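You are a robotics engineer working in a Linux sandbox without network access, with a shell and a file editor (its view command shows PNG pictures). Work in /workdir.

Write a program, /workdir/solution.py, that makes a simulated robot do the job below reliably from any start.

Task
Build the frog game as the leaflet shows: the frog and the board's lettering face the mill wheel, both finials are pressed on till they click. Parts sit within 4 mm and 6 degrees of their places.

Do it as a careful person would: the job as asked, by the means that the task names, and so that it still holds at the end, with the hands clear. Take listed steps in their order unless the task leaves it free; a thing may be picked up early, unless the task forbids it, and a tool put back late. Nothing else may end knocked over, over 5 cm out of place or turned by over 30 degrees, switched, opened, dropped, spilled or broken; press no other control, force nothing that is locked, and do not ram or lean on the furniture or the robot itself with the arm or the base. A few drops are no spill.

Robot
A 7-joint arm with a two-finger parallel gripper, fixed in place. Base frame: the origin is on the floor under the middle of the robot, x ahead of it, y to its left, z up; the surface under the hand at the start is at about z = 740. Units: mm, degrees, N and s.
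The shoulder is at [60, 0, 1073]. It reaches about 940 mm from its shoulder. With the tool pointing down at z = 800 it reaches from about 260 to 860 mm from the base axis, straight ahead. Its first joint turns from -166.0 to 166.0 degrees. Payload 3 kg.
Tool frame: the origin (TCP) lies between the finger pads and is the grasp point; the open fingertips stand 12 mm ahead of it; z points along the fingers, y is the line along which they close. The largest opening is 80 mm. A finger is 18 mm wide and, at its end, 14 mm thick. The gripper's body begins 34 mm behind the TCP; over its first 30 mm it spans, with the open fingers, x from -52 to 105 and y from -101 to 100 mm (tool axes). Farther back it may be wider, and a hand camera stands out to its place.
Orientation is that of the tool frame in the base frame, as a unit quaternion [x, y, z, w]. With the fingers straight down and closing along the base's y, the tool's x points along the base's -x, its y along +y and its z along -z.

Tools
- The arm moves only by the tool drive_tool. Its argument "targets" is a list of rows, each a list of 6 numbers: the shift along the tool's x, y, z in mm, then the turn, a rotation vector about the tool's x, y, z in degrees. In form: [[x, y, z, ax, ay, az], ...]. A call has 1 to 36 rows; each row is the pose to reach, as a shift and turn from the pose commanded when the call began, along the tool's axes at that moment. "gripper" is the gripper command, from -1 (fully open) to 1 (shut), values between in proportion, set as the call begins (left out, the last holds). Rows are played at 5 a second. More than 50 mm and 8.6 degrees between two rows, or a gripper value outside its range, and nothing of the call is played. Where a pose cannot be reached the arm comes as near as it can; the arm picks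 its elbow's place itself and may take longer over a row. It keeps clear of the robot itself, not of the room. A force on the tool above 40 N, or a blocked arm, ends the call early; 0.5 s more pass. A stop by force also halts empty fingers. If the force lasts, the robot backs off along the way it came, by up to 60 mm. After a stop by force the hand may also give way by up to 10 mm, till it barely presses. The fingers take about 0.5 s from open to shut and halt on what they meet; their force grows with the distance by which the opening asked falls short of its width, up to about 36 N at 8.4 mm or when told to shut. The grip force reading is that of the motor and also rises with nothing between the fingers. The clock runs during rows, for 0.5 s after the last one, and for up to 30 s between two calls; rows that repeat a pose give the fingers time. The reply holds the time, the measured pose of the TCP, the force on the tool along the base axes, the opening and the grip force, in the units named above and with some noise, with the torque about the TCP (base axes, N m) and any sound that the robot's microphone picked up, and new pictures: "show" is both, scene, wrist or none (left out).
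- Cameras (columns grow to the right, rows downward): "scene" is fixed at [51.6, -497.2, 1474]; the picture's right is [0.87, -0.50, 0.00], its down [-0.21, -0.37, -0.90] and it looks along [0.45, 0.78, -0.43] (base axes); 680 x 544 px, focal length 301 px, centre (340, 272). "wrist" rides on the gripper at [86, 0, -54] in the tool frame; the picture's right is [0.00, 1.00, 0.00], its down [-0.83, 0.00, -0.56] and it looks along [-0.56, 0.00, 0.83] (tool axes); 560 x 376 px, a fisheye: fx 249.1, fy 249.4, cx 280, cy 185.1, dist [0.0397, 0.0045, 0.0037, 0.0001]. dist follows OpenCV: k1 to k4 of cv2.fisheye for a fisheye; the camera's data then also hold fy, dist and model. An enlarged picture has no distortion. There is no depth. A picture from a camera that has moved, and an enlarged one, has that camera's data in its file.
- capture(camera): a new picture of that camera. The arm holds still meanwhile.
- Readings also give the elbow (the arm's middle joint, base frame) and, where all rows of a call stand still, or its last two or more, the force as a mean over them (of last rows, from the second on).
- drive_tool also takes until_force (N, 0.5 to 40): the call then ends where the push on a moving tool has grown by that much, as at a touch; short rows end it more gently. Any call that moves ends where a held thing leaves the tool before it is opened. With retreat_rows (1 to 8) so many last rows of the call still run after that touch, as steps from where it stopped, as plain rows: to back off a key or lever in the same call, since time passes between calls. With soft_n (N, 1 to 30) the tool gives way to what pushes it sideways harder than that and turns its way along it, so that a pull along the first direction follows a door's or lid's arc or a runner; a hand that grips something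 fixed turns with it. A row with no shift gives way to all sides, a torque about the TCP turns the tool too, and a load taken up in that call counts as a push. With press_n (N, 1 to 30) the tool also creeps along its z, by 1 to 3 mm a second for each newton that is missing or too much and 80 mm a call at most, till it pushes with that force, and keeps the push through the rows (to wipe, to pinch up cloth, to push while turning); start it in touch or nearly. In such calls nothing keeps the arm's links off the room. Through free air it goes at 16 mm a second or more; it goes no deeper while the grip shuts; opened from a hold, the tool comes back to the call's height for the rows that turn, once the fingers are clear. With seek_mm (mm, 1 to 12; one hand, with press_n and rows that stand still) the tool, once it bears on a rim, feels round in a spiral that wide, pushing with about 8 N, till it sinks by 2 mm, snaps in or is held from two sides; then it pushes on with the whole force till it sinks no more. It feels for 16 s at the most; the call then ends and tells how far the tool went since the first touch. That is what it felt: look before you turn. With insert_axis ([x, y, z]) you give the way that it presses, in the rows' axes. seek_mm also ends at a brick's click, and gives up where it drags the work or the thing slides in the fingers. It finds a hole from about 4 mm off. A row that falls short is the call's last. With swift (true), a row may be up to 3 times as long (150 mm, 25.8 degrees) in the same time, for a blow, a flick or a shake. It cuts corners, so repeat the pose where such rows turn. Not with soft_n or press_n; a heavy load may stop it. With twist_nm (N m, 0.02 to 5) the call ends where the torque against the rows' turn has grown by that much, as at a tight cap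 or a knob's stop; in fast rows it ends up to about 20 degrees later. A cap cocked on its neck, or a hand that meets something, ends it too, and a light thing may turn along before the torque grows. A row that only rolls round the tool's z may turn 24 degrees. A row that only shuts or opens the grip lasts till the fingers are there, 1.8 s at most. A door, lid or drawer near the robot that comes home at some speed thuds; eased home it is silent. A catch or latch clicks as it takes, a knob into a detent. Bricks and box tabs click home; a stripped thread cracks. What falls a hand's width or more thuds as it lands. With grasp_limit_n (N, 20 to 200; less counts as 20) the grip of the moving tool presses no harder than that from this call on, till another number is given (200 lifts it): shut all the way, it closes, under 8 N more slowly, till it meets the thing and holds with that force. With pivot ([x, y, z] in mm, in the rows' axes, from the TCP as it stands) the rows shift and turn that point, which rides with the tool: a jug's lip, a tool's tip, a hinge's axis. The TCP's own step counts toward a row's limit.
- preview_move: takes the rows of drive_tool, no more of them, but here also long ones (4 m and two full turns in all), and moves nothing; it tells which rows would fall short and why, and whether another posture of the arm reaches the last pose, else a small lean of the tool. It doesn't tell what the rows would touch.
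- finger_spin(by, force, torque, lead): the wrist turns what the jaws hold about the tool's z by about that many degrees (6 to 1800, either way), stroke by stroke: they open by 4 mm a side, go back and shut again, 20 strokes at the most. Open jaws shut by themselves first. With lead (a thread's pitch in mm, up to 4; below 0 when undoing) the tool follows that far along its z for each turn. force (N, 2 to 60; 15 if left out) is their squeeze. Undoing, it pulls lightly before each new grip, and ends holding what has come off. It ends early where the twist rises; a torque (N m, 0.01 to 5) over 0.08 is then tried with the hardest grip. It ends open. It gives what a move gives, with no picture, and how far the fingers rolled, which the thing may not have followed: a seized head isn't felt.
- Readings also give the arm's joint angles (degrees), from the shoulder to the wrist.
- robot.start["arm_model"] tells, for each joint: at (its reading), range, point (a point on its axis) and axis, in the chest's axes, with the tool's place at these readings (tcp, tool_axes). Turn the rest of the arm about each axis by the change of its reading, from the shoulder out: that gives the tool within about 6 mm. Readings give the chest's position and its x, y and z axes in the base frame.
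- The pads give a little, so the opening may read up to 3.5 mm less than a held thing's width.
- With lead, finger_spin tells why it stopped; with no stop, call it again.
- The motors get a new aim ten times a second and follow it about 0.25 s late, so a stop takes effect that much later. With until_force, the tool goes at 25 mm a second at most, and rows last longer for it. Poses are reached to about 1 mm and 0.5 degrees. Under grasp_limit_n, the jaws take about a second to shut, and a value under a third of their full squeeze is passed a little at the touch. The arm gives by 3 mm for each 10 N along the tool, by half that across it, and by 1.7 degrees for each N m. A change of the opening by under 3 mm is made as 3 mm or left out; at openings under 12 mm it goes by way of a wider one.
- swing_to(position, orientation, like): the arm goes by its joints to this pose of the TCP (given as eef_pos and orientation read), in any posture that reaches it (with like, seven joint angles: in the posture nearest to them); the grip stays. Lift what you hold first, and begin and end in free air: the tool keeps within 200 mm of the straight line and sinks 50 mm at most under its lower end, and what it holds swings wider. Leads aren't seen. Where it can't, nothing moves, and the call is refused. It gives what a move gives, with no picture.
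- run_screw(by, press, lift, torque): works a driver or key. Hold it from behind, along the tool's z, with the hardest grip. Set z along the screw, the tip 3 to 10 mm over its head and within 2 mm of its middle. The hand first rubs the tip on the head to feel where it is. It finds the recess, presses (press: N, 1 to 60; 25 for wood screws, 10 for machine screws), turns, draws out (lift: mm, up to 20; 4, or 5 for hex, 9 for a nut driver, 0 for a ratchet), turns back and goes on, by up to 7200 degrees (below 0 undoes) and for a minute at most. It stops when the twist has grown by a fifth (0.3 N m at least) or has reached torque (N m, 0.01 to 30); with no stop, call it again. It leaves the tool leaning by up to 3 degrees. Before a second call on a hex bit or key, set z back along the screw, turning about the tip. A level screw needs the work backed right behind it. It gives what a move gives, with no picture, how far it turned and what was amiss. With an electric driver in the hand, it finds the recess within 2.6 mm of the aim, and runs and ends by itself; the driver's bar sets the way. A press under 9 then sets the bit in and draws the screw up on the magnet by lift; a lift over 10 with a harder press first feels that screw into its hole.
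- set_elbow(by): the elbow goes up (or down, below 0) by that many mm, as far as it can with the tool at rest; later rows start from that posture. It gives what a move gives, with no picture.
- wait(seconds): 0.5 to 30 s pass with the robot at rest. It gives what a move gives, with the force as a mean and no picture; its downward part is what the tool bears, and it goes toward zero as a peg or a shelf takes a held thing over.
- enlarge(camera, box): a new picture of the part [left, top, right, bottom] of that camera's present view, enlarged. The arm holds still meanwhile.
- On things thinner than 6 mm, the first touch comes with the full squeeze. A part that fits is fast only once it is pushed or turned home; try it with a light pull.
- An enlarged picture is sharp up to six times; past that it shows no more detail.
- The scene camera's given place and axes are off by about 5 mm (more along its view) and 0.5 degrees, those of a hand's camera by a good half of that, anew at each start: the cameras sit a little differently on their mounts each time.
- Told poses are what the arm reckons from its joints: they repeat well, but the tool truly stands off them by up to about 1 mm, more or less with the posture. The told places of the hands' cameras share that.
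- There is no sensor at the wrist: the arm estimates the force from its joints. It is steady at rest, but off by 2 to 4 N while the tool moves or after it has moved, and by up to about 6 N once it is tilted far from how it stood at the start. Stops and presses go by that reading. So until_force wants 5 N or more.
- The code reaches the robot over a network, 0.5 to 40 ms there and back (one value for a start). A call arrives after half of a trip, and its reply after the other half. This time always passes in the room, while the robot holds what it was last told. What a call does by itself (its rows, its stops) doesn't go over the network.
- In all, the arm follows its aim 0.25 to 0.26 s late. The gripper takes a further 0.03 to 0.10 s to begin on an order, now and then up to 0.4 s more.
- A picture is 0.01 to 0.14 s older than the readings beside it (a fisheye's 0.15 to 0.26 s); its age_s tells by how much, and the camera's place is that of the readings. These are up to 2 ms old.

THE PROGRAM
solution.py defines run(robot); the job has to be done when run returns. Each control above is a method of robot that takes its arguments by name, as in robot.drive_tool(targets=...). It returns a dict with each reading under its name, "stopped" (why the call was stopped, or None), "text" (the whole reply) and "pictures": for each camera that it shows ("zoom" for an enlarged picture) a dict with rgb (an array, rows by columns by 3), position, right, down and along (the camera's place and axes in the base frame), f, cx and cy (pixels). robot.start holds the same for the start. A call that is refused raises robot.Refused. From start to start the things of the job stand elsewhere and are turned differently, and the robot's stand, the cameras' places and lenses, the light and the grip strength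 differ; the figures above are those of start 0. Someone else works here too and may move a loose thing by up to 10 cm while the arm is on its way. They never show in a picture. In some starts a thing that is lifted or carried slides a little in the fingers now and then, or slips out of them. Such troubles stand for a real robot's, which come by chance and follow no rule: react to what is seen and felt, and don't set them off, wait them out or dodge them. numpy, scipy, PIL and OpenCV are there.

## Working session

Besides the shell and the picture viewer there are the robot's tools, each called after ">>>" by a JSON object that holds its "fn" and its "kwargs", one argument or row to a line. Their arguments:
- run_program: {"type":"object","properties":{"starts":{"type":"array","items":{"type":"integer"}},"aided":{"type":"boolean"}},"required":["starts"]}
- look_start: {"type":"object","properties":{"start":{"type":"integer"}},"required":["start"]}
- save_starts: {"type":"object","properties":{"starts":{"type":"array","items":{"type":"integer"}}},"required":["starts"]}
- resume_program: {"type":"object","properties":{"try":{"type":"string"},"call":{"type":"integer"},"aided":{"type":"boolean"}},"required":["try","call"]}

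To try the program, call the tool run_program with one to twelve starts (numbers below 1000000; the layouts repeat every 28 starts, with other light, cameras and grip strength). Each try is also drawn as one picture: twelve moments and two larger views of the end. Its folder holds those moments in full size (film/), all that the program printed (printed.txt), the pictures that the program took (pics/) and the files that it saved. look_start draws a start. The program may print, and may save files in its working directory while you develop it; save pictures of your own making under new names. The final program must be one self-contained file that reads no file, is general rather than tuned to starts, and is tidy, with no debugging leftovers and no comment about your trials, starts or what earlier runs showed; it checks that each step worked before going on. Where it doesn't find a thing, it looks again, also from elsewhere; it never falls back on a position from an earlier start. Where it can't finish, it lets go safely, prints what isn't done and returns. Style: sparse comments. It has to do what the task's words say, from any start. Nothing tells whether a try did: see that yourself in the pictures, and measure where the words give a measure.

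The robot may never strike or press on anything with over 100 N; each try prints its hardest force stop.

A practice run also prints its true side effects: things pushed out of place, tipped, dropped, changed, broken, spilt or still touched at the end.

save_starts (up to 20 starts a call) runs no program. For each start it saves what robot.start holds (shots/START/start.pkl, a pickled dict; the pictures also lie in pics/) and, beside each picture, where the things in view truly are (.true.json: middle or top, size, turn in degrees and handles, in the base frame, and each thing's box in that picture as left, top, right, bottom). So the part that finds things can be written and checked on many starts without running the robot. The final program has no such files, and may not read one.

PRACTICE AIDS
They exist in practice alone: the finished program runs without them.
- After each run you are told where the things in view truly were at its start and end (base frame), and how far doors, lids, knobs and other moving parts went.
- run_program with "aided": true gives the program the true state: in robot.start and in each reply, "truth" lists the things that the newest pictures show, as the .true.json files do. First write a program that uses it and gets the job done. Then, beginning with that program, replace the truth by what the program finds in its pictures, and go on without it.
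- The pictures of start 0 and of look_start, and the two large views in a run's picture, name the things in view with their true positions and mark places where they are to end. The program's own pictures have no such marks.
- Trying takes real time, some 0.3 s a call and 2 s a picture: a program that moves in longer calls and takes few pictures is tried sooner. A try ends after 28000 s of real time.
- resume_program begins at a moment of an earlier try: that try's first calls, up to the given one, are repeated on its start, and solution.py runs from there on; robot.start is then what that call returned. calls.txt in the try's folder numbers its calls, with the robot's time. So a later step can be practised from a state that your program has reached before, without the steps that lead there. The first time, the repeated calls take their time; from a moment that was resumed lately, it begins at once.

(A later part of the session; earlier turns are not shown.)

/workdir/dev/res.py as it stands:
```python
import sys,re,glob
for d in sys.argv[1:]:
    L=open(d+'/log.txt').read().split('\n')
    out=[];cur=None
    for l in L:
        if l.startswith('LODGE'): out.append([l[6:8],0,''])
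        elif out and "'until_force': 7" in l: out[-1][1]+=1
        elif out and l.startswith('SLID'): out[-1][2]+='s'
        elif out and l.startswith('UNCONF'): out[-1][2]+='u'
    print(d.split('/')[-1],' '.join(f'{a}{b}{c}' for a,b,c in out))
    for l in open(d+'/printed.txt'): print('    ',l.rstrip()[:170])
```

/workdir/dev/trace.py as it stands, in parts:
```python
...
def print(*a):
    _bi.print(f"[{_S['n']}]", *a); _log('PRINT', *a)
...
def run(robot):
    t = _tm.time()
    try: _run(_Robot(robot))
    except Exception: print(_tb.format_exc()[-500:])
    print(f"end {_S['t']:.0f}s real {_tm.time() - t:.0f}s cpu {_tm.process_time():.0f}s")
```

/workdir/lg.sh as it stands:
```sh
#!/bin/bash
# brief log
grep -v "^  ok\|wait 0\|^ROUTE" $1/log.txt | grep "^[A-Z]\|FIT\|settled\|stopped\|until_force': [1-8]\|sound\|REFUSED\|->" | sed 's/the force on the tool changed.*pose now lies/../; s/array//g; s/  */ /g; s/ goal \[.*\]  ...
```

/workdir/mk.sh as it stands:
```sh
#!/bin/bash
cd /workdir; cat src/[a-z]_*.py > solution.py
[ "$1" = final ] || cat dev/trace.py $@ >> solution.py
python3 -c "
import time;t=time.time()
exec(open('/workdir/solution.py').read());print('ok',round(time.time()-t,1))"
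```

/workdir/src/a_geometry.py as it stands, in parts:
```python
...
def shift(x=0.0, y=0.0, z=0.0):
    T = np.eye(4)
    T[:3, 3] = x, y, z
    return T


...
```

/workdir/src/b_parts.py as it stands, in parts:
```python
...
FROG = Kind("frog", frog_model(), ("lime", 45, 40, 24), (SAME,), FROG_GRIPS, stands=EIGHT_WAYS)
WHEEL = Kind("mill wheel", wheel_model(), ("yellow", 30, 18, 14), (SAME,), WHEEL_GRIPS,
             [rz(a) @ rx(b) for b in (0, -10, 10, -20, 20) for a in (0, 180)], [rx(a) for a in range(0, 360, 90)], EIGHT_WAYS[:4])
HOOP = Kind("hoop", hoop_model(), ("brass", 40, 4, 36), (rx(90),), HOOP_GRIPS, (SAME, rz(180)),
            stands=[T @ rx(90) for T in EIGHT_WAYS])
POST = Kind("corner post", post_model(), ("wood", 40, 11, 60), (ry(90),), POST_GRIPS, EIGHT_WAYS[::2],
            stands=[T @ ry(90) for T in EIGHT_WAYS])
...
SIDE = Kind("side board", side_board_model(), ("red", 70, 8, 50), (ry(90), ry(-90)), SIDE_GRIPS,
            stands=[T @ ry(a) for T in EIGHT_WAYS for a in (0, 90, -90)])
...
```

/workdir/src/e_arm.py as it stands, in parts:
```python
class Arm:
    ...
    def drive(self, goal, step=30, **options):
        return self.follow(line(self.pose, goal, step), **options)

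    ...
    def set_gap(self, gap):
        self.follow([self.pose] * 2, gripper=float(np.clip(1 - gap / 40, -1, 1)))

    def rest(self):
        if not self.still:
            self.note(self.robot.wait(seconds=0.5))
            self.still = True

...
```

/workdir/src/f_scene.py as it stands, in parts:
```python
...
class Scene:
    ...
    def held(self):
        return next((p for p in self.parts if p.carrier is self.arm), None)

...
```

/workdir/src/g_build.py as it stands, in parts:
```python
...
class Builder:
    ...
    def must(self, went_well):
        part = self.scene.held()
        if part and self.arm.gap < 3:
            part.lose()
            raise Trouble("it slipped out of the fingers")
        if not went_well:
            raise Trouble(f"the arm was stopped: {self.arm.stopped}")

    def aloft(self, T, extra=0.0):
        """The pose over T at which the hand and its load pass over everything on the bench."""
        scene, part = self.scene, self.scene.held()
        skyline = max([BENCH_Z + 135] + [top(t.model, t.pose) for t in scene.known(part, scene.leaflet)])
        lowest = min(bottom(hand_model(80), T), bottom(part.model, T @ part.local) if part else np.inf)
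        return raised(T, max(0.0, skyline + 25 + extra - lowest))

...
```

>>> {"fn": "run_program", "kwargs": {
  "starts": [31,36,37,39],
  "aided": true
}}

```text
start 31: the program ran to its end; ended at 55 s after 38 calls; force stops 0; side effects: fg frog is still touched; picture: runs/018_start31/film.png
truly, at the start (base frame, mm): game table middle [464.0, 463.0, 791.0], turned 130.0 degrees; corner post middle [674.0, 353.0, 808.0], turned -47.0 degrees; hoop middle [640.0, 308.0, 779.0], turned -47.0 degrees; corner post middle [715.0, 309.0, 808.0], turned -47.0 degrees; hoop middle [702.0, 243.0, 779.0], turned -47.0 degrees; back board middle [187.0, 725.0, 807.0], turned 47.0 degrees; side board middle [225.0, 689.0, 794.0], turned -43.0 degrees; side board middle [263.0, 653.0, 794.0], turned -43.0 degrees; frog middle [751.0, 132.0, 777.0], turned -70.0 degrees; mill wheel middle [787.0, 426.0, 754.0], turned -10.0 degrees; finial middle [488.0, 182.0, 754.0], turned -1.0 degrees; finial middle [589.0, 255.0, 754.0], turned -47.0 degrees
truly, at the end (base frame, mm): game table middle [464.0, 463.0, 791.0], turned 130.0 degrees; corner post middle [674.0, 353.0, 808.0], turned -47.0 degrees; hoop middle [640.0, 308.0, 779.0], turned -47.0 degrees; corner post middle [715.0, 309.0, 808.0], turned -47.0 degrees; hoop middle [702.0, 243.0, 779.0], turned -47.0 degrees; back board middle [187.0, 725.0, 807.0], turned 47.0 degrees; side board middle [225.0, 689.0, 794.0], turned -43.0 degrees; side board middle [263.0, 653.0, 794.0], turned -43.0 degrees; frog middle [750.0, 132.0, 801.0], turned -70.0 degrees; mill wheel middle [787.0, 426.0, 754.0], turned -10.0 degrees; finial middle [488.0, 182.0, 754.0], turned -1.0 degrees;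 finial middle [589.0, 255.0, 754.0], turned -47.0 degrees; post holder middle [693.0, 296.0, 751.0], turned -47.0 degrees; throwing disc middle [1043.0, 379.0, 743.0], turned -45.0 degrees; throwing disc middle [1099.0, 357.0, 743.0], turned -45.0 degrees; throwing disc middle [1091.0, 415.0, 743.0], turned -45.0 degrees
[38]    ~~~~~~~~~^^^^^^^^^^^^^^^^^
  File "solution.py", line 1605, in w
    r = fn(self, *a, **k)
  File "solution.py", line 1355, in pick
    scene.measure_held(part, place.stand)
    ~~~~~~~~~~~~~~~~~~^^^^^^^^^^^^^^^^^^^
  File "solution.py", line 1589, in w
    _report(name, part.model, g, *f, None if name == 'confirm' else self.arm.pose)
    ~~~~~~~^^^^^^^^^^^^^^^^^^^^^^^^^^^^^^^^^^^^^^^^^^^^^^^^^^^^^^^^^^^^^^^^^^^^^^^
TypeError: _report() takes from 6 to 7 positional arguments but 8 were given

[38] end 55s real 64s cpu 17s

start 36: the program ran to its end; ended at 55 s after 40 calls; force stops 0; side effects: fg frog is still touched; picture: runs/018_start36/film.png
truly, at the start (base frame, mm): game table middle [419.0, 462.0, 791.0], turned 28.0 degrees; corner post middle [654.0, 365.0, 808.0], turned -29.0 degrees; hoop middle [636.0, 312.0, 779.0], turned -29.0 degrees; corner post middle [707.0, 336.0, 808.0], turned -29.0 degrees; hoop middle [715.0, 268.0, 779.0], turned -29.0 degrees; back board middle [201.0, 719.0, 807.0], turned 73.0 degrees; side board middle [251.0, 704.0, 794.0], turned -17.0 degrees; side board middle [301.0, 688.0, 794.0], turned -17.0 degrees; frog middle [640.0, 181.0, 777.0], turned 85.0 degrees; mill wheel middle [566.0, 115.0, 754.0], turned -81.0 degrees; finial middle [470.0, 197.0, 754.0], turned 143.0 degrees; finial middle [626.0, 42.0, 754.0], turned 40.0 degrees; post holder middle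 [690.0, 316.0, 751.0], turned -29.0 degrees
truly, at the end (base frame, mm): game table middle [419.0, 462.0, 791.0], turned 28.0 degrees; corner post middle [654.0, 365.0, 808.0], turned -29.0 degrees; hoop middle [636.0, 312.0, 779.0], turned -29.0 degrees; corner post middle [707.0, 336.0, 808.0], turned -29.0 degrees; hoop middle [715.0, 268.0, 779.0], turned -29.0 degrees; back board middle [201.0, 719.0, 807.0], turned 73.0 degrees; side board middle [251.0, 704.0, 794.0], turned -17.0 degrees; side board middle [301.0, 688.0, 794.0], turned -17.0 degrees; frog middle [640.0, 182.0, 802.0], turned 85.0 degrees; mill wheel middle [566.0, 115.0, 754.0], turned -81.0 degrees; finial middle [470.0, 197.0, 754.0], turned 143.0 degrees; finial middle [626.0, 42.0, 754.0], turned 40.0 degrees; post holder middle [690.0, 316.0, 751.0], turned -29.0 degrees; leaflet middle [698.0, 620.0, 873.0], turned -44.0 degrees; throwing disc middle [1008.0, 414.0, 743.0], turned -45.0 degrees
[40]    ~~~~~~~~~^^^^^^^^^^^^^^^^^
  File "solution.py", line 1605, in w
    r = fn(self, *a, **k)
  File "solution.py", line 1355, in pick
    scene.measure_held(part, place.stand)
    ~~~~~~~~~~~~~~~~~~^^^^^^^^^^^^^^^^^^^
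  File "solution.py", line 1589, in w
    _report(name, part.model, g, *f, None if name == 'confirm' else self.arm.pose)
    ~~~~~~~^^^^^^^^^^^^^^^^^^^^^^^^^^^^^^^^^^^^^^^^^^^^^^^^^^^^^^^^^^^^^^^^^^^^^^^
TypeError: _report() takes from 6 to 7 positional arguments but 8 were given

[40] end 55s real 59s cpu 14s

start 37: the program ran to its end; ended at 76 s after 56 calls; force stops 0; side effects: fg frog is still touched; picture: runs/018_start37/film.png
truly, at the start (base frame, mm): game table middle [312.0, 621.0, 791.0], turned -140.0 degrees; corner post middle [547.0, 562.0, 808.0], turned -66.0 degrees; hoop middle [501.0, 531.0, 779.0], turned -66.0 degrees; corner post middle [571.0, 507.0, 808.0], turned -66.0 degrees; hoop middle [537.0, 448.0, 779.0], turned -66.0 degrees; back board middle [83.0, 791.0, 807.0], turned 50.0 degrees; side board middle [122.0, 758.0, 794.0], turned -40.0 degrees; side board middle [162.0, 725.0, 794.0], turned -40.0 degrees; frog middle [402.0, 426.0, 777.0], turned -178.0 degrees; mill wheel middle [602.0, 149.0, 754.0], turned -111.0 degrees; finial middle [551.0, 299.0, 754.0], turned -69.0 degrees; finial middle [498.0, 342.0, 754.0], turned -126.0 degrees
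truly, at the end (base frame, mm): game table middle [312.0, 621.0, 791.0], turned -140.0 degrees; corner post middle [547.0, 562.0, 808.0], turned -66.0 degrees; hoop middle [501.0, 531.0, 779.0], turned -66.0 degrees; corner post middle [571.0, 507.0, 808.0], turned -66.0 degrees; hoop middle [537.0, 448.0, 779.0], turned -66.0 degrees; back board middle [83.0, 791.0, 807.0], turned 50.0 degrees; side board middle [122.0, 758.0, 794.0], turned -40.0 degrees; side board middle [162.0, 725.0, 794.0], turned -40.0 degrees; frog middle [401.0, 426.0, 802.0], turned -178.0 degrees; mill wheel middle [602.0, 149.0, 754.0], turned -111.0 degrees; finial middle [551.0, 299.0, 754.0], turned -69.0 degrees; finial middle [498.0, 342.0, 754.0], turned -126.0 degrees; post holder middle [547.0, 502.0, 751.0], turned -66.0 degrees; board rack middle [122.0, 758.0, 753.0], turned -40.0 degrees
[56]    ~~~~~~~~~^^^^^^^^^^^^^^^^^
  File "solution.py", line 1605, in w
    r = fn(self, *a, **k)
  File "solution.py", line 1355, in pick
    scene.measure_held(part, place.stand)
    ~~~~~~~~~~~~~~~~~~^^^^^^^^^^^^^^^^^^^
  File "solution.py", line 1589, in w
    _report(name, part.model, g, *f, None if name == 'confirm' else self.arm.pose)
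    ~~~~~~~^^^^^^^^^^^^^^^^^^^^^^^^^^^^^^^^^^^^^^^^^^^^^^^^^^^^^^^^^^^^^^^^^^^^^^^
TypeError: _report() takes from 6 to 7 positional arguments but 8 were given

[56] end 76s real 84s cpu 19s

start 39: the program ran to its end; ended at 57 s after 39 calls; force stops 0; side effects: fg frog is still touched; picture: runs/018_start39/film.png
truly, at the start (base frame, mm): game table middle [390.0, 489.0, 791.0], turned 137.0 degrees; corner post middle [665.0, 375.0, 808.0], turned -41.0 degrees; hoop middle [636.0, 327.0, 779.0], turned -41.0 degrees; corner post middle [710.0, 335.0, 808.0], turned -41.0 degrees; hoop middle [704.0, 268.0, 779.0], turned -41.0 degrees; back board middle [136.0, 673.0, 807.0], turned 50.0 degrees; side board middle [177.0, 640.0, 794.0], turned -40.0 degrees; side board middle [217.0, 607.0, 794.0], turned -40.0 degrees; frog middle [600.0, 223.0, 777.0], turned -133.0 degrees; mill wheel middle [516.0, 281.0, 754.0], turned -45.0 degrees; finial middle [650.0, 160.0, 754.0], turned -152.0 degrees; finial middle [769.0, 156.0, 754.0], turned -85.0 degrees; board rack middle [177.0, 640.0, 753.0], turned -40.0 degrees
truly, at the end (base frame, mm): game table middle [390.0, 489.0, 791.0], turned 137.0 degrees; corner post middle [665.0, 375.0, 808.0], turned -41.0 degrees; hoop middle [636.0, 327.0, 779.0], turned -41.0 degrees; corner post middle [710.0, 335.0, 808.0], turned -41.0 degrees; hoop middle [704.0, 268.0, 779.0], turned -41.0 degrees; back board middle [136.0, 673.0, 807.0], turned 50.0 degrees; side board middle [177.0, 640.0, 794.0], turned -40.0 degrees; side board middle [217.0, 607.0, 794.0], turned -40.0 degrees; frog middle [599.0, 222.0, 801.0], turned -133.0 degrees; mill wheel middle [516.0, 281.0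, 754.0], turned -45.0 degrees; finial middle [650.0, 160.0, 754.0], turned -152.0 degrees; finial middle [769.0, 156.0, 754.0], turned -85.0 degrees; post holder middle [690.0, 320.0, 751.0], turned -41.0 degrees
[39]    ~~~~~~~~~^^^^^^^^^^^^^^^^^
  File "solution.py", line 1605, in w
    r = fn(self, *a, **k)
  File "solution.py", line 1355, in pick
    scene.measure_held(part, place.stand)
    ~~~~~~~~~~~~~~~~~~^^^^^^^^^^^^^^^^^^^
  File "solution.py", line 1589, in w
    _report(name, part.model, g, *f, None if name == 'confirm' else self.arm.pose)
    ~~~~~~~^^^^^^^^^^^^^^^^^^^^^^^^^^^^^^^^^^^^^^^^^^^^^^^^^^^^^^^^^^^^^^^^^^^^^^^
TypeError: _report() takes from 6 to 7 positional arguments but 8 were given

[39] end 57s real 66s cpu 17s
```

```bash
cd /workdir && sed -i 's/_report(name, part.model, g, \*f, /_report(name, part.model, g, *f[:3], /; s/print(_tb.format_exc()\[-500:\])/_log(_tb.format_exc()); print(_tb.format_exc()[-120:])/' dev/trace.py && ./mk.sh && grep -h "align" runs/018*/log.txt | cut -c1-140; rm -rf runs/018*
```

```text
[0] ok 0.8
  FIT18 align stand q=0.76/0.57 n=3057 [465. 459. 800.] -0/0 d [ 0.5  1.6  8.6  0.1  0.2 -0.1] tr 
  FIT18 align stand q=0.82/0.55 n=3061 [474. 426. 812.] 0/0 d [-3.3 -2.4 -9.3 -0.1  0.  -0.1] tr 
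  FIT23 align stand q=0.86/0.62 n=2567 [314. 502. 806.] 1/0 d [ 0.7  5.6 -1.   0.3 -0.3 -0.9] tr 
  FIT19 align stand q=0.83/0.58 n=3000 [422. 458. 812.] 0/0 d [ 1.1 -1.3 -8.  -0.3  0.1 -0.2] tr 
```

>>> {"fn": "run_program", "kwargs": {
  "starts": [37],
  "aided": true
}}

```text
start 37: the program ran to its end; ended at 536 s after 478 calls; force stops 0; side effects: none; picture: runs/019_start37/film.png
truly, at the start (base frame, mm): game table middle [312.0, 621.0, 791.0], turned -140.0 degrees; corner post middle [547.0, 562.0, 808.0], turned -66.0 degrees; hoop middle [501.0, 531.0, 779.0], turned -66.0 degrees; corner post middle [571.0, 507.0, 808.0], turned -66.0 degrees; hoop middle [537.0, 448.0, 779.0], turned -66.0 degrees; back board middle [83.0, 791.0, 807.0], turned 50.0 degrees; side board middle [122.0, 758.0, 794.0], turned -40.0 degrees; side board middle [162.0, 725.0, 794.0], turned -40.0 degrees; frog middle [402.0, 426.0, 777.0], turned -178.0 degrees; mill wheel middle [602.0, 149.0, 754.0], turned -111.0 degrees; finial middle [551.0, 299.0, 754.0], turned -69.0 degrees; finial middle [498.0, 342.0, 754.0], turned -126.0 degrees
truly, at the end (base frame, mm): game table middle [312.0, 621.0, 791.0], turned -140.0 degrees; corner post middle [472.0, 636.0, 853.0], turned -139.0 degrees; hoop middle [338.0, 714.0, 823.0], turned 40.0 degrees; corner post middle [270.0, 465.0, 853.0], turned -50.0 degrees; hoop middle [216.0, 610.0, 823.0], turned -140.0 degrees; back board middle [372.0, 550.0, 869.0], turned -140.0 degrees; side board middle [211.0, 536.0, 856.0], turned -140.0 degrees; side board middle [412.0, 706.0, 856.0], turned -140.0 degrees; frog middle [337.0, 591.0, 847.0], turned -140.0 degrees; mill wheel middle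 [277.0, 662.0, 833.0], turned -140.0 degrees; finial middle [472.0, 636.0, 923.0], turned -95.0 degrees; finial middle [270.0, 465.0, 923.0], turned -68.0 degrees; post holder middle [547.0, 502.0, 751.0], turned -66.0 degrees; board rack middle [122.0, 758.0, 753.0], turned -40.0 degrees; leaflet middle [555.0, 871.0, 873.0], turned -56.0 degrees
[477] []
[477] end 534s real 571s cpu 53s
```

```bash
cd /workdir && python3 dev/res.py runs/019*; ./lg.sh runs/019_start37 140 | grep "measure_held\|SLID\|SHOW" | sed 's/measure_held//; s/ \[[0-9. ]*\] / /'; grep "^  ok" runs/019_start37/log.txt | head -0; cat > dev/x_drop.py <<'E'


# forced drops, for practice only
_rng = None
_travel, _dropped = Builder.travel, []
def _t(self, goal):
    global _rng
    _rng = _rng or np.random.default_rng(int(self.arm.lens['rgb'].sum()))
    part = self.scene.held()
    if part and part.kind in DROP and part not in _dropped and _sys._getframe(1).f_code.co_name == 'line_up':
        _dropped.append(part)
        if _rng.random() < CHANCE:
            a, b = self.aloft(self.arm.pose), self.aloft(goal)
            T = shift(*(_rng.choice([0, .3, .6, .9]) * (b - a)[:3, 3])) @ a
            self.arm.drive(a); self.arm.drive(T)
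            self.arm.set_gap(self.arm.gap + 14); self.arm.rest(); self.arm.set_gap(0)
            print('FORCED', part.name); self.must(True)
    _travel(self, goal)
Builder.travel = _t
DROP, CHANCE = (FROG, WHEEL, HOOP, POST, SIDE), 0.45
E
./mk.sh dev/x_drop.py
```

```text
019_start37 fr1 mi1 ho1 ho1 co1 co1 ba1 si1 si1 fi1s fi1
     [477] []
     [477] end 534s real 571s cpu 53s
 FIT27  frog q=0.78/0.48 n=224 -178/0 d [-0.4 0. -0.5 0.1 -0.1 -0.3] tr [ 0.6 -0.6 0.1] -178/0
 FIT29  frog q=0.79/0.47 n=224 -140/0 d [-0.1 -0.1 -0.2 -0.1 0.4 -0.2] tr [ 0.3 -0.2 -0.4] -140/0
 FIT32  mill wheel q=0.85/0.65 n=142 -111/0 d [ 0.1 0.9 0. 0.2 0.2 -0.2] tr [ 0.5 -0.4 -0.3] -111/0
 FIT34  mill wheel q=0.77/0.67 n=136 -140/10 d [ 0.1 0.2 -0.1 -0.2 -0.3 0.1] tr [ 0.4 -0.4 0.2] -140/10
 FIT38  hoop q=0.81/0.49 n=147 -66/0 d [ 0.2 -0.5 0.1 -0.1 0.1 -0.3] tr [ 0.7 -0.1 -0.8] -66/1
 FIT40  hoop q=0.82/0.52 n=149 40/1 d [ 0.1 -0.2 0.3 0.7 0.1 -0.4] tr [-0.2 -0.9 -0.6] 40/0
 FIT44  hoop q=0.82/0.48 n=111 -66/0 d [-0.1 -0.1 -0.1 -0.2 -0.1 -0. ] tr [ 0.4 -0.4 -0.3] -66/0
 FIT46  hoop q=0.82/0.50 n=117 -140/0 d [0.2 0.2 0.2 0.1 0.3 0.2] tr [ 0.1 -0.2 -0.2] -140/0
 FIT50  corner post q=0.89/0.53 n=187 -67/0 d [-0.1 0.5 -0.1 -0.1 -0.2 0.2] tr [-0. -0.1 -0.1] -67/0
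 FIT52  corner post q=0.87/0.62 n=197 -140/0 d [ 0.3 0.3 -0.1 0.2 0.3 0.1] tr [ 0.8 -0.3 -0.7] -140/0
 FIT56  corner post q=0.93/0.54 n=191 -67/0 d [ 0.1 -0.1 -0.1 -0. -0.1 0. ] tr [ 0.5 -0.3 -0.2] -67/0
 FIT58  corner post q=0.91/0.64 n=189 -50/0 d [-0.1 -0.3 -0.4 -0. -0. -0.1] tr [ 0.5 -0.4 -0.9] -50/0
 FIT62  back board q=0.94/0.71 n=360 50/0 d [ 0.5 -0.5 0.4 0. -0.2 -0.1] tr [ 0. -0.8 0.5] 50/0
 FIT64  back board q=0.93/0.68 n=98 -140/0 d [-0.6 0.9 -0.1 0. 0.3 0.3] tr [ 0.5 -0.1 0.2] -140/0
 FIT68  side board q=0.89/0.82 n=127 -40/0 d [ 0. 1. -0. 0.2 0.1 -0.3] tr [ 0.8 -0.3 -0.8] -40/0
 FIT70  side board q=0.90/0.83 n=128 -140/1 d [ 0. -0.5 0. -0.1 0.1 0. ] tr [-0.2 0. -0.5] -140/0
 FIT74  side board q=0.82/0.68 n=115 -40/0 d [ 0.7 -0.4 -0.1 -0. -0.1 -0.2] tr [ 0. -0.7 -0.7] -40/0
 FIT76  side board q=0.68/0.66 n=85 -140/0 d [-0.7 0.1 -0.1 -0.2 0.1 0.2] tr [ 0.6 -0.3 -0.5] -140/0
 FIT79  finial q=0.86/0.57 n=231 2/90 d [ 0.3 -0.1 -0.1 -0. -0.1 -0.4] tr [ 0.2 -0.2 -0.6] -169/90
 FIT81  finial q=0.81/0.61 n=120 85/1 d [-0.4 0.3 0.1 0.1 0.4 0.2] tr [ 0.3 -0.7 -0.7] -95/0
 FIT84  finial q=0.64/0.41 n=226 104/92 d [ 0.1 -0.4 2.6 13.2 0. -11.7] tr [ 0.2 -0. 1.6] 161/90
SLID from 0.21 n=187 True
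 FIT86  finial q=0.92/0.57 n=169 100/1 d [ 0. 0.3 -0.4 -0.5 -0.4 -0. ] tr [ 0.4 -0.6 -0.1] -68/3
[0] ok 0.7
```

>>> {"fn": "run_program", "kwargs": {
  "starts": [57,62,68],
  "aided": true
}}

```text
start 57: the program ran to its end; ended at 259 s after 215 calls; force stops 0; side effects: none; picture: runs/020_start57/film.png
truly, at the start (base frame, mm): game table middle [343.0, 513.0, 791.0], turned -128.0 degrees; corner post middle [590.0, 433.0, 808.0], turned -36.0 degrees; hoop middle [566.0, 383.0, 779.0], turned -36.0 degrees; corner post middle [638.0, 398.0, 808.0], turned -36.0 degrees; hoop middle [638.0, 330.0, 779.0], turned -36.0 degrees; back board middle [113.0, 746.0, 807.0], turned 56.0 degrees; side board middle [156.0, 717.0, 794.0], turned -34.0 degrees; side board middle [199.0, 688.0, 794.0], turned -34.0 degrees; frog middle [481.0, 317.0, 777.0], turned 13.0 degrees; mill wheel middle [522.0, 153.0, 754.0], turned -160.0 degrees; finial middle [523.0, 253.0, 754.0], turned -115.0 degrees; finial middle [755.0, 222.0, 754.0], turned -68.0 degrees
truly, at the end (base frame, mm): game table middle [343.0, 513.0, 791.0], turned -128.0 degrees; corner post middle [538.0, 583.0, 751.0], turned -93.0 degrees; hoop middle [350.0, 610.0, 823.0], turned -128.0 degrees; corner post middle [638.0, 398.0, 808.0], turned -36.0 degrees; hoop middle [251.0, 483.0, 823.0], turned 52.0 degrees; back board middle [113.0, 746.0, 807.0], turned 56.0 degrees; side board middle [156.0, 717.0, 794.0], turned -34.0 degrees; side board middle [199.0, 688.0, 794.0], turned -34.0 degrees; frog middle [373.0, 489.0, 847.0], turned -128.0 degrees; mill wheel middle [301.0, 546.0, 833.0], turned 52.0 degrees; finial middle [523.0, 253.0, 754.0], turned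 -115.0 degrees; finial middle [755.0, 222.0, 754.0], turned -68.0 degrees; post holder middle [620.0, 380.0, 751.0], turned -36.0 degrees; leaflet middle [606.0, 745.0, 873.0], turned -50.0 degrees
[188] FORCED corner post
[188] corner post: it slipped out of the fingers
[215] corner post: there is no way to move it
[215] corner post: there is no way to move it
[215] corner post: there is no way to move it
[215] corner post: there is no way to move it
[215] corner post: there is no way to move it
[215] end 233s real 335s cpu 118s

start 62: the program ran to its end; ended at 618 s after 384 calls; force stops 0; side effects: none; picture: runs/020_start62/film.png
truly, at the start (base frame, mm): game table middle [382.0, 575.0, 791.0], turned 27.0 degrees; corner post middle [673.0, 467.0, 808.0], turned -46.0 degrees; hoop middle [641.0, 422.0, 779.0], turned -46.0 degrees; corner post middle [715.0, 424.0, 808.0], turned -46.0 degrees; hoop middle [703.0, 357.0, 779.0], turned -46.0 degrees; back board middle [174.0, 804.0, 807.0], turned 29.0 degrees; side board middle [200.0, 758.0, 794.0], turned -61.0 degrees; side board middle [225.0, 713.0, 794.0], turned -61.0 degrees; frog middle [558.0, 207.0, 777.0], turned 54.0 degrees; mill wheel middle [752.0, 199.0, 754.0], turned -31.0 degrees; finial middle [664.0, 270.0, 754.0], turned -157.0 degrees; finial middle [439.0, 348.0, 754.0], turned 82.0 degrees
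truly, at the end (base frame, mm): game table middle [382.0, 576.0, 791.0], turned 27.0 degrees; corner post middle [222.0, 598.0, 853.0], turned -153.0 degrees; hoop middle [335.0, 491.0, 823.0], turned -153.0 degrees; corner post middle [639.0, 512.0, 802.0], turned -46.0 degrees; hoop middle [703.0, 357.0, 779.0], turned -46.0 degrees; back board middle [174.0, 804.0, 807.0], turned 29.0 degrees; side board middle [200.0, 758.0, 794.0], turned -61.0 degrees; side board middle [225.0, 713.0, 794.0], turned -61.0 degrees; frog middle [364.0, 611.0, 847.0], turned 27.0 degrees; mill wheel middle [406.0, 527.0, 833.0], turned 27.0 degrees; finial middle [664.0, 270.0, 754.0], turned -157.0 degrees; finial middle [439.0, 348.0, 754.0], turned 82.0 degrees; post holder middle [694.0, 410.0, 751.0], turned -46.0 degrees; leaflet middle [574.0, 849.0, 873.0], turned -48.0 degrees
[43] FORCED frog
[43] frog: it slipped out of the fingers
[126] mill wheel: it is not where it was
[219] FORCED hoop
[219] hoop: it slipped out of the fingers
[292] hoop: there is no way to move it
[292] hoop: there is no way to move it
[292] hoop: there is no way to move it
[292] hoop: there is no way to move it
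[292] hoop: there is no way to move it
[355] FORCED corner post
[355] corner post: it slipped out of the fingers
[383] corner post: there is no way to move it
[383] corner post: there is no way to move it
[383] corner post: there is no way to move it
[383] corner post: there is no way to move it
[383] corner post: there is no way to move it
[383] end 594s real 839s cpu 388s

start 68: the program ran to its end; ended at 969 s after 546 calls; force stops 0; side effects: fg side1 is still touched; picture: runs/020_start68/film.png
truly, at the start (base frame, mm): game table middle [387.0, 553.0, 791.0], turned -153.0 degrees; corner post middle [642.0, 505.0, 808.0], turned -43.0 degrees; hoop middle [612.0, 458.0, 779.0], turned -43.0 degrees; corner post middle [686.0, 465.0, 808.0], turned -43.0 degrees; hoop middle [679.0, 397.0, 779.0], turned -43.0 degrees; back board middle [124.0, 751.0, 807.0], turned 40.0 degrees; side board middle [157.0, 711.0, 794.0], turned -50.0 degrees; side board middle [191.0, 671.0, 794.0], turned -50.0 degrees; frog middle [488.0, 309.0, 777.0], turned -107.0 degrees; mill wheel middle [560.0, 378.0, 754.0], turned 14.0 degrees; finial middle [685.0, 205.0, 754.0], turned -167.0 degrees; finial middle [585.0, 192.0, 754.0], turned 51.0 degrees; board rack middle [157.0, 711.0, 753.0], turned -50.0 degrees
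truly, at the end (base frame, mm): game table middle [387.0, 553.0, 791.0], turned -153.0 degrees; corner post middle [546.0, 530.0, 853.0], turned -154.0 degrees; hoop middle [612.0, 458.0, 779.0], turned -42.0 degrees; corner post middle [310.0, 412.0, 853.0], turned 26.0 degrees; hoop middle [291.0, 565.0, 823.0], turned 27.0 degrees; back board middle [428.0, 471.0, 869.0], turned -153.0 degrees; side board middle [269.0, 493.0, 999.0], turned -154.0 degrees; side board middle [219.0, 629.0, 754.0], turned 130.0 degrees; frog middle [404.0, 518.0, 847.0], turned -153.0 degrees; mill wheel middle [362.0, 601.0, 833.0], turned 27.0 degrees; finial middle [685.0, 205.0, 754.0], turned -167.0 degrees; finial middle [585.0, 192.0, 754.0], turned 51.0 degrees; board rack middle [157.0, 711.0, 753.0], turned -50.0 degrees
[112] FORCED hoop
[112] hoop: it slipped out of the fingers
[229] hoop: there is no way to move it
[229] hoop: there is no way to move it
[229] hoop: there is no way to move it
[229] hoop: there is no way to move it
[229] hoop: there is no way to move it
[302] FORCED corner post
[302] corner post: it slipped out of the fingers
[485] FORCED side board
[485] side board: it slipped out of the fingers
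[497] side board: there is no way to move it
[497] side board: there is no way to move it
[497] side board: there is no way to move it
[497] side board: there is no way to move it
[497] side board: there is no way to move it
[546] side board: there is no way to move it
[546] side board: there is no way to move it
[546] side board: there is no way to move it
[546] side board: there is no way to move it
[546] side board: there is no way to move it
[546] side board: there is no way to move it
[546] end 936s real 1833s cpu 1119s
```

```bash
cd /workdir && cat > dev/sr.sh <<'E'
#!/bin/bash
# best searches of each FIND
awk '/^FIND/{print} /^PRINT/{if($0!=l)print; l=$0} / search | measure /{split($0,a,"/"); if(a[2]+0>0.3)print}' $1/log.txt | awk '/FORCED|slipped/{f=1} f' | grep -v "measure .*/0 d\|slipped\|^FIND" | sed 's/  */ /g; s/ d \[[^]]*\]//' | cut -c1-130
E
chmod +x dev/sr.sh; for s in 57 62 68; do echo == $s; dev/sr.sh runs/020_start$s | head -${N:-28}; done
```

```text
== 57
PRINT FORCED corner post
 FIT54 search corner post q=0.92/0.45 n=481 [538. 582. 752.] -153/90 d tr [-0.4 1.4 -0.6] -93/90
 FIT63 search corner post q=0.92/0.47 n=482 [538. 581. 752.] 170/90 d tr [-0.4 1.6 -1. ] -93/90
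 FIT64 search corner post q=0.67/0.32 n=275 [328. 749. 759.] 42/90 d tr [ 209.6 -166.1 -7.7] -93/90
PRINT corner post: there is no way to move it
PRINT end 233s real 335s cpu 118s
== 62
PRINT FORCED frog
 FIT32 search frog q=0.59/0.41 n=270 [484. 452. 771.] 13/87 d tr [-0.2 0.1 -0.3] 12/90
 FIT33 search frog q=0.72/0.45 n=254 [484. 452. 772.] 12/88 d tr [-0.4 -0. -0.8] 12/90
 FIT36 measure frog q=0.68/0.38 n=463 [484. 452. 772.] 12/88 tr [-0.5 -0. -0.8] 12/90
 FIT37 measure frog q=0.70/0.43 n=483 [484. 453. 770.] 12/90 tr [-0.4 -0.8 0.8] 12/90
PRINT mill wheel: it is not where it was
 FIT47 search mill wheel q=0.87/0.58 n=154 [681. 179. 754.] -31/0 d tr [ 0.1 -0.5 0.1] -31/0
PRINT FORCED hoop
 FIT71 search hoop q=0.68/0.39 n=289 [702. 358. 778.] 134/2 d tr [ 0.6 -0.8 0.8] -46/0
 FIT72 search hoop q=0.68/0.43 n=291 [702. 358. 778.] 134/0 d tr [ 0.5 -0.8 1. ] -46/0
 FIT84 search hoop q=0.57/0.34 n=279 [702. 358. 777.] 134/5 d tr [ 0.7 -0.7 2.2] -46/0
 FIT85 search hoop q=0.72/0.45 n=278 [703. 358. 778.] 134/2 d tr [ 0.5 -0.7 1. ] -46/0
 FIT97 search hoop q=0.62/0.39 n=291 [703. 358. 777.] -46/2 d tr [-0.3 -0.7 1.7] -46/0
 FIT98 search hoop q=0.72/0.45 n=292 [703. 358. 777.] 134/0 d tr [ 0.1 -0.6 1.6] -46/0
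 FIT107 search hoop q=0.75/0.38 n=13 [416. 517. 807.] 99/110 d tr [-81.3 -26. 16.4] -153/0
 FIT110 search hoop q=0.74/0.53 n=51 [335. 493. 819.] 28/4 d tr [-0.2 -1.5 4. ] -153/0
 FIT123 search hoop q=0.42/0.36 n=166 [422. 525. 855.] -139/53 d tr [-87. -34.3 -32.1] -153/0
 FIT124 search hoop q=0.65/0.46 n=63 [334. 491. 820.] -153/1 d tr [1.1 0. 3. ] -153/0
 FIT135 search hoop q=0.49/0.48 n=92 [396. 519. 834.] -60/92 d tr [-60.9 -28. -11. ] -153/0
 FIT137 search hoop q=0.79/0.62 n=81 [402. 511. 844.] 36/134 d tr [-67.5 -20.5 -20.6] -153/0
PRINT hoop: there is no way to move it
 FIT148 search hoop q=0.47/0.37 n=55 [408. 511. 808.] -50/105 d tr [-72.8 -19.9 14.8] -153/0
 FIT149 search hoop q=0.51/0.36 n=110 [337. 488. 821.] 13/114 d tr [-1.6 2.9 1.5] -153/0
 FIT151 search hoop q=0.47/0.51 n=35 [317. 475. 816.] -16/135 d tr [18.3 15.8 7.3] -153/0
 FIT153 search hoop q=0.69/0.46 n=153 [335. 493. 824.] -154/1 d tr [ 0.2 -1.8 -1.2] -153/0
PRINT FORCED corner post
 FIT176 search corner post q=0.67/0.43 n=259 [749. 794. 765.] 18/78 d tr [-110.3 -282.4 37.1] -46/0
 FIT178 search corner post q=0.70/0.43 n=276 [744. 777. 786.] -137/143 d tr [-105.1 -264.8 16.1] -46/0
== 68
PRINT FORCED hoop
 FIT38 search hoop q=0.67/0.53 n=21 [706. 399. 754.] 58/124 d tr [-27.1 -2. 25.1] -43/0
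 FIT40 search hoop q=0.62/0.36 n=133 [674. 401. 783.] -58/88 d tr [ 5.1 -3.6 -3.7] -43/0
 FIT41 search hoop q=0.75/0.46 n=275 [610. 459. 779.] -42/3 d tr [ 2.5 -0.7 0.4] -42/0
 FIT53 search hoop q=0.65/0.42 n=267 [611. 458. 779.] -42/7 d tr [ 1. -0.3 0.1] -42/0
 FIT54 search hoop q=0.79/0.55 n=250 [612. 458. 778.] 138/2 d tr [0.3 0.5 1.2] -42/0
 FIT66 search hoop q=0.48/0.33 n=215 [606. 471. 774.] 125/127 d tr [ 6.2 -12.9 5.4] -42/0
 FIT67 search hoop q=0.77/0.52 n=262 [612. 458. 776.] 138/1 d tr [0.1 0.3 3.4] -42/0
 FIT105 search hoop q=0.64/0.41 n=308 [678. 397. 780.] -42/1 d tr [ 1.3 0.2 -1.3] -43/0
 FIT118 search hoop q=0.76/0.44 n=320 [611. 458. 781.] -42/1 d tr [ 1. 0.1 -1.7] -42/0
 FIT119 search hoop q=0.65/0.43 n=308 [678. 397. 780.] 137/1 d tr [ 1.1 0.4 -0.8] -43/0
 FIT129 search hoop q=0.55/0.46 n=75 [376. 602. 801.] 119/89 d tr [ 235.6 -144.3 -21.9] -42/0
 FIT144 search hoop q=0.38/0.34 n=241 [ 98. 722. 784.] 112/87 d tr [ 514.4 -264.4 -5.2] -42/0
PRINT hoop: there is no way to move it
 FIT161 search hoop q=0.73/0.58 n=96 [265. 559. 862.] 22/50 d tr [24.9 6.3 80.4] 27/0
PRINT FORCED corner post
 FIT186 search corner post q=0.56/0.57 n=105 [489. 647. 801.] 28/90 d tr [ 65.9 -120.3 70.6] -43/0
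 FIT188 search corner post q=0.40/0.31 n=541 [494. 642. 829.] -94/74 d tr [ 60.8 -114.7 42.7] -43/0
 FIT190 search corner post q=0.89/0.73 n=148 [489. 654. 798.] -154/90 d tr [ 65.7 -126.7 73.6] -43/0
 FIT192 search corner post q=0.58/0.46 n=354 [491. 648. 805.] -154/90 d tr [ 63.9 -121.2 66.8] -43/0
 FIT193 search corner post q=0.73/0.36 n=527 [555. 526. 869.] 141/3 d tr [-0.3 1.2 2.6] -43/0
 FIT194 measure corner post q=0.71/0.35 n=721 [555. 526. 869.] 141/3 tr [-0.1 1. 2.6] -43/0
 FIT195 measure corner post q=0.72/0.36 n=743 [556. 526. 872.] 140/3 tr [-0.6 1.3 0.3] -43/0
 FIT196 search corner post q=0.80/0.49 n=246 [556. 528. 869.] -51/3 d tr [-1.3 -0.8 2.6] -43/0
 FIT198 measure corner post q=0.68/0.32 n=695 [556. 527. 869.] -48/2 tr [-0.6 -0.4 2.6] -43/0
 FIT199 search corner post q=0.88/0.50 n=272 [556. 525. 869.] -43/3 d tr [-1.2 1.7 2.6] -43/0
 FIT220 search hoop q=0.61/0.40 n=176 [289. 568. 824.] 24/7 d tr [ 1.8 -2.8 -0.9] 27/0
 FIT254 search hoop q=0.58/0.37 n=130 [282. 477. 806.] -160/87 d tr [ 8.9 88.3 17.4] 27/0
```

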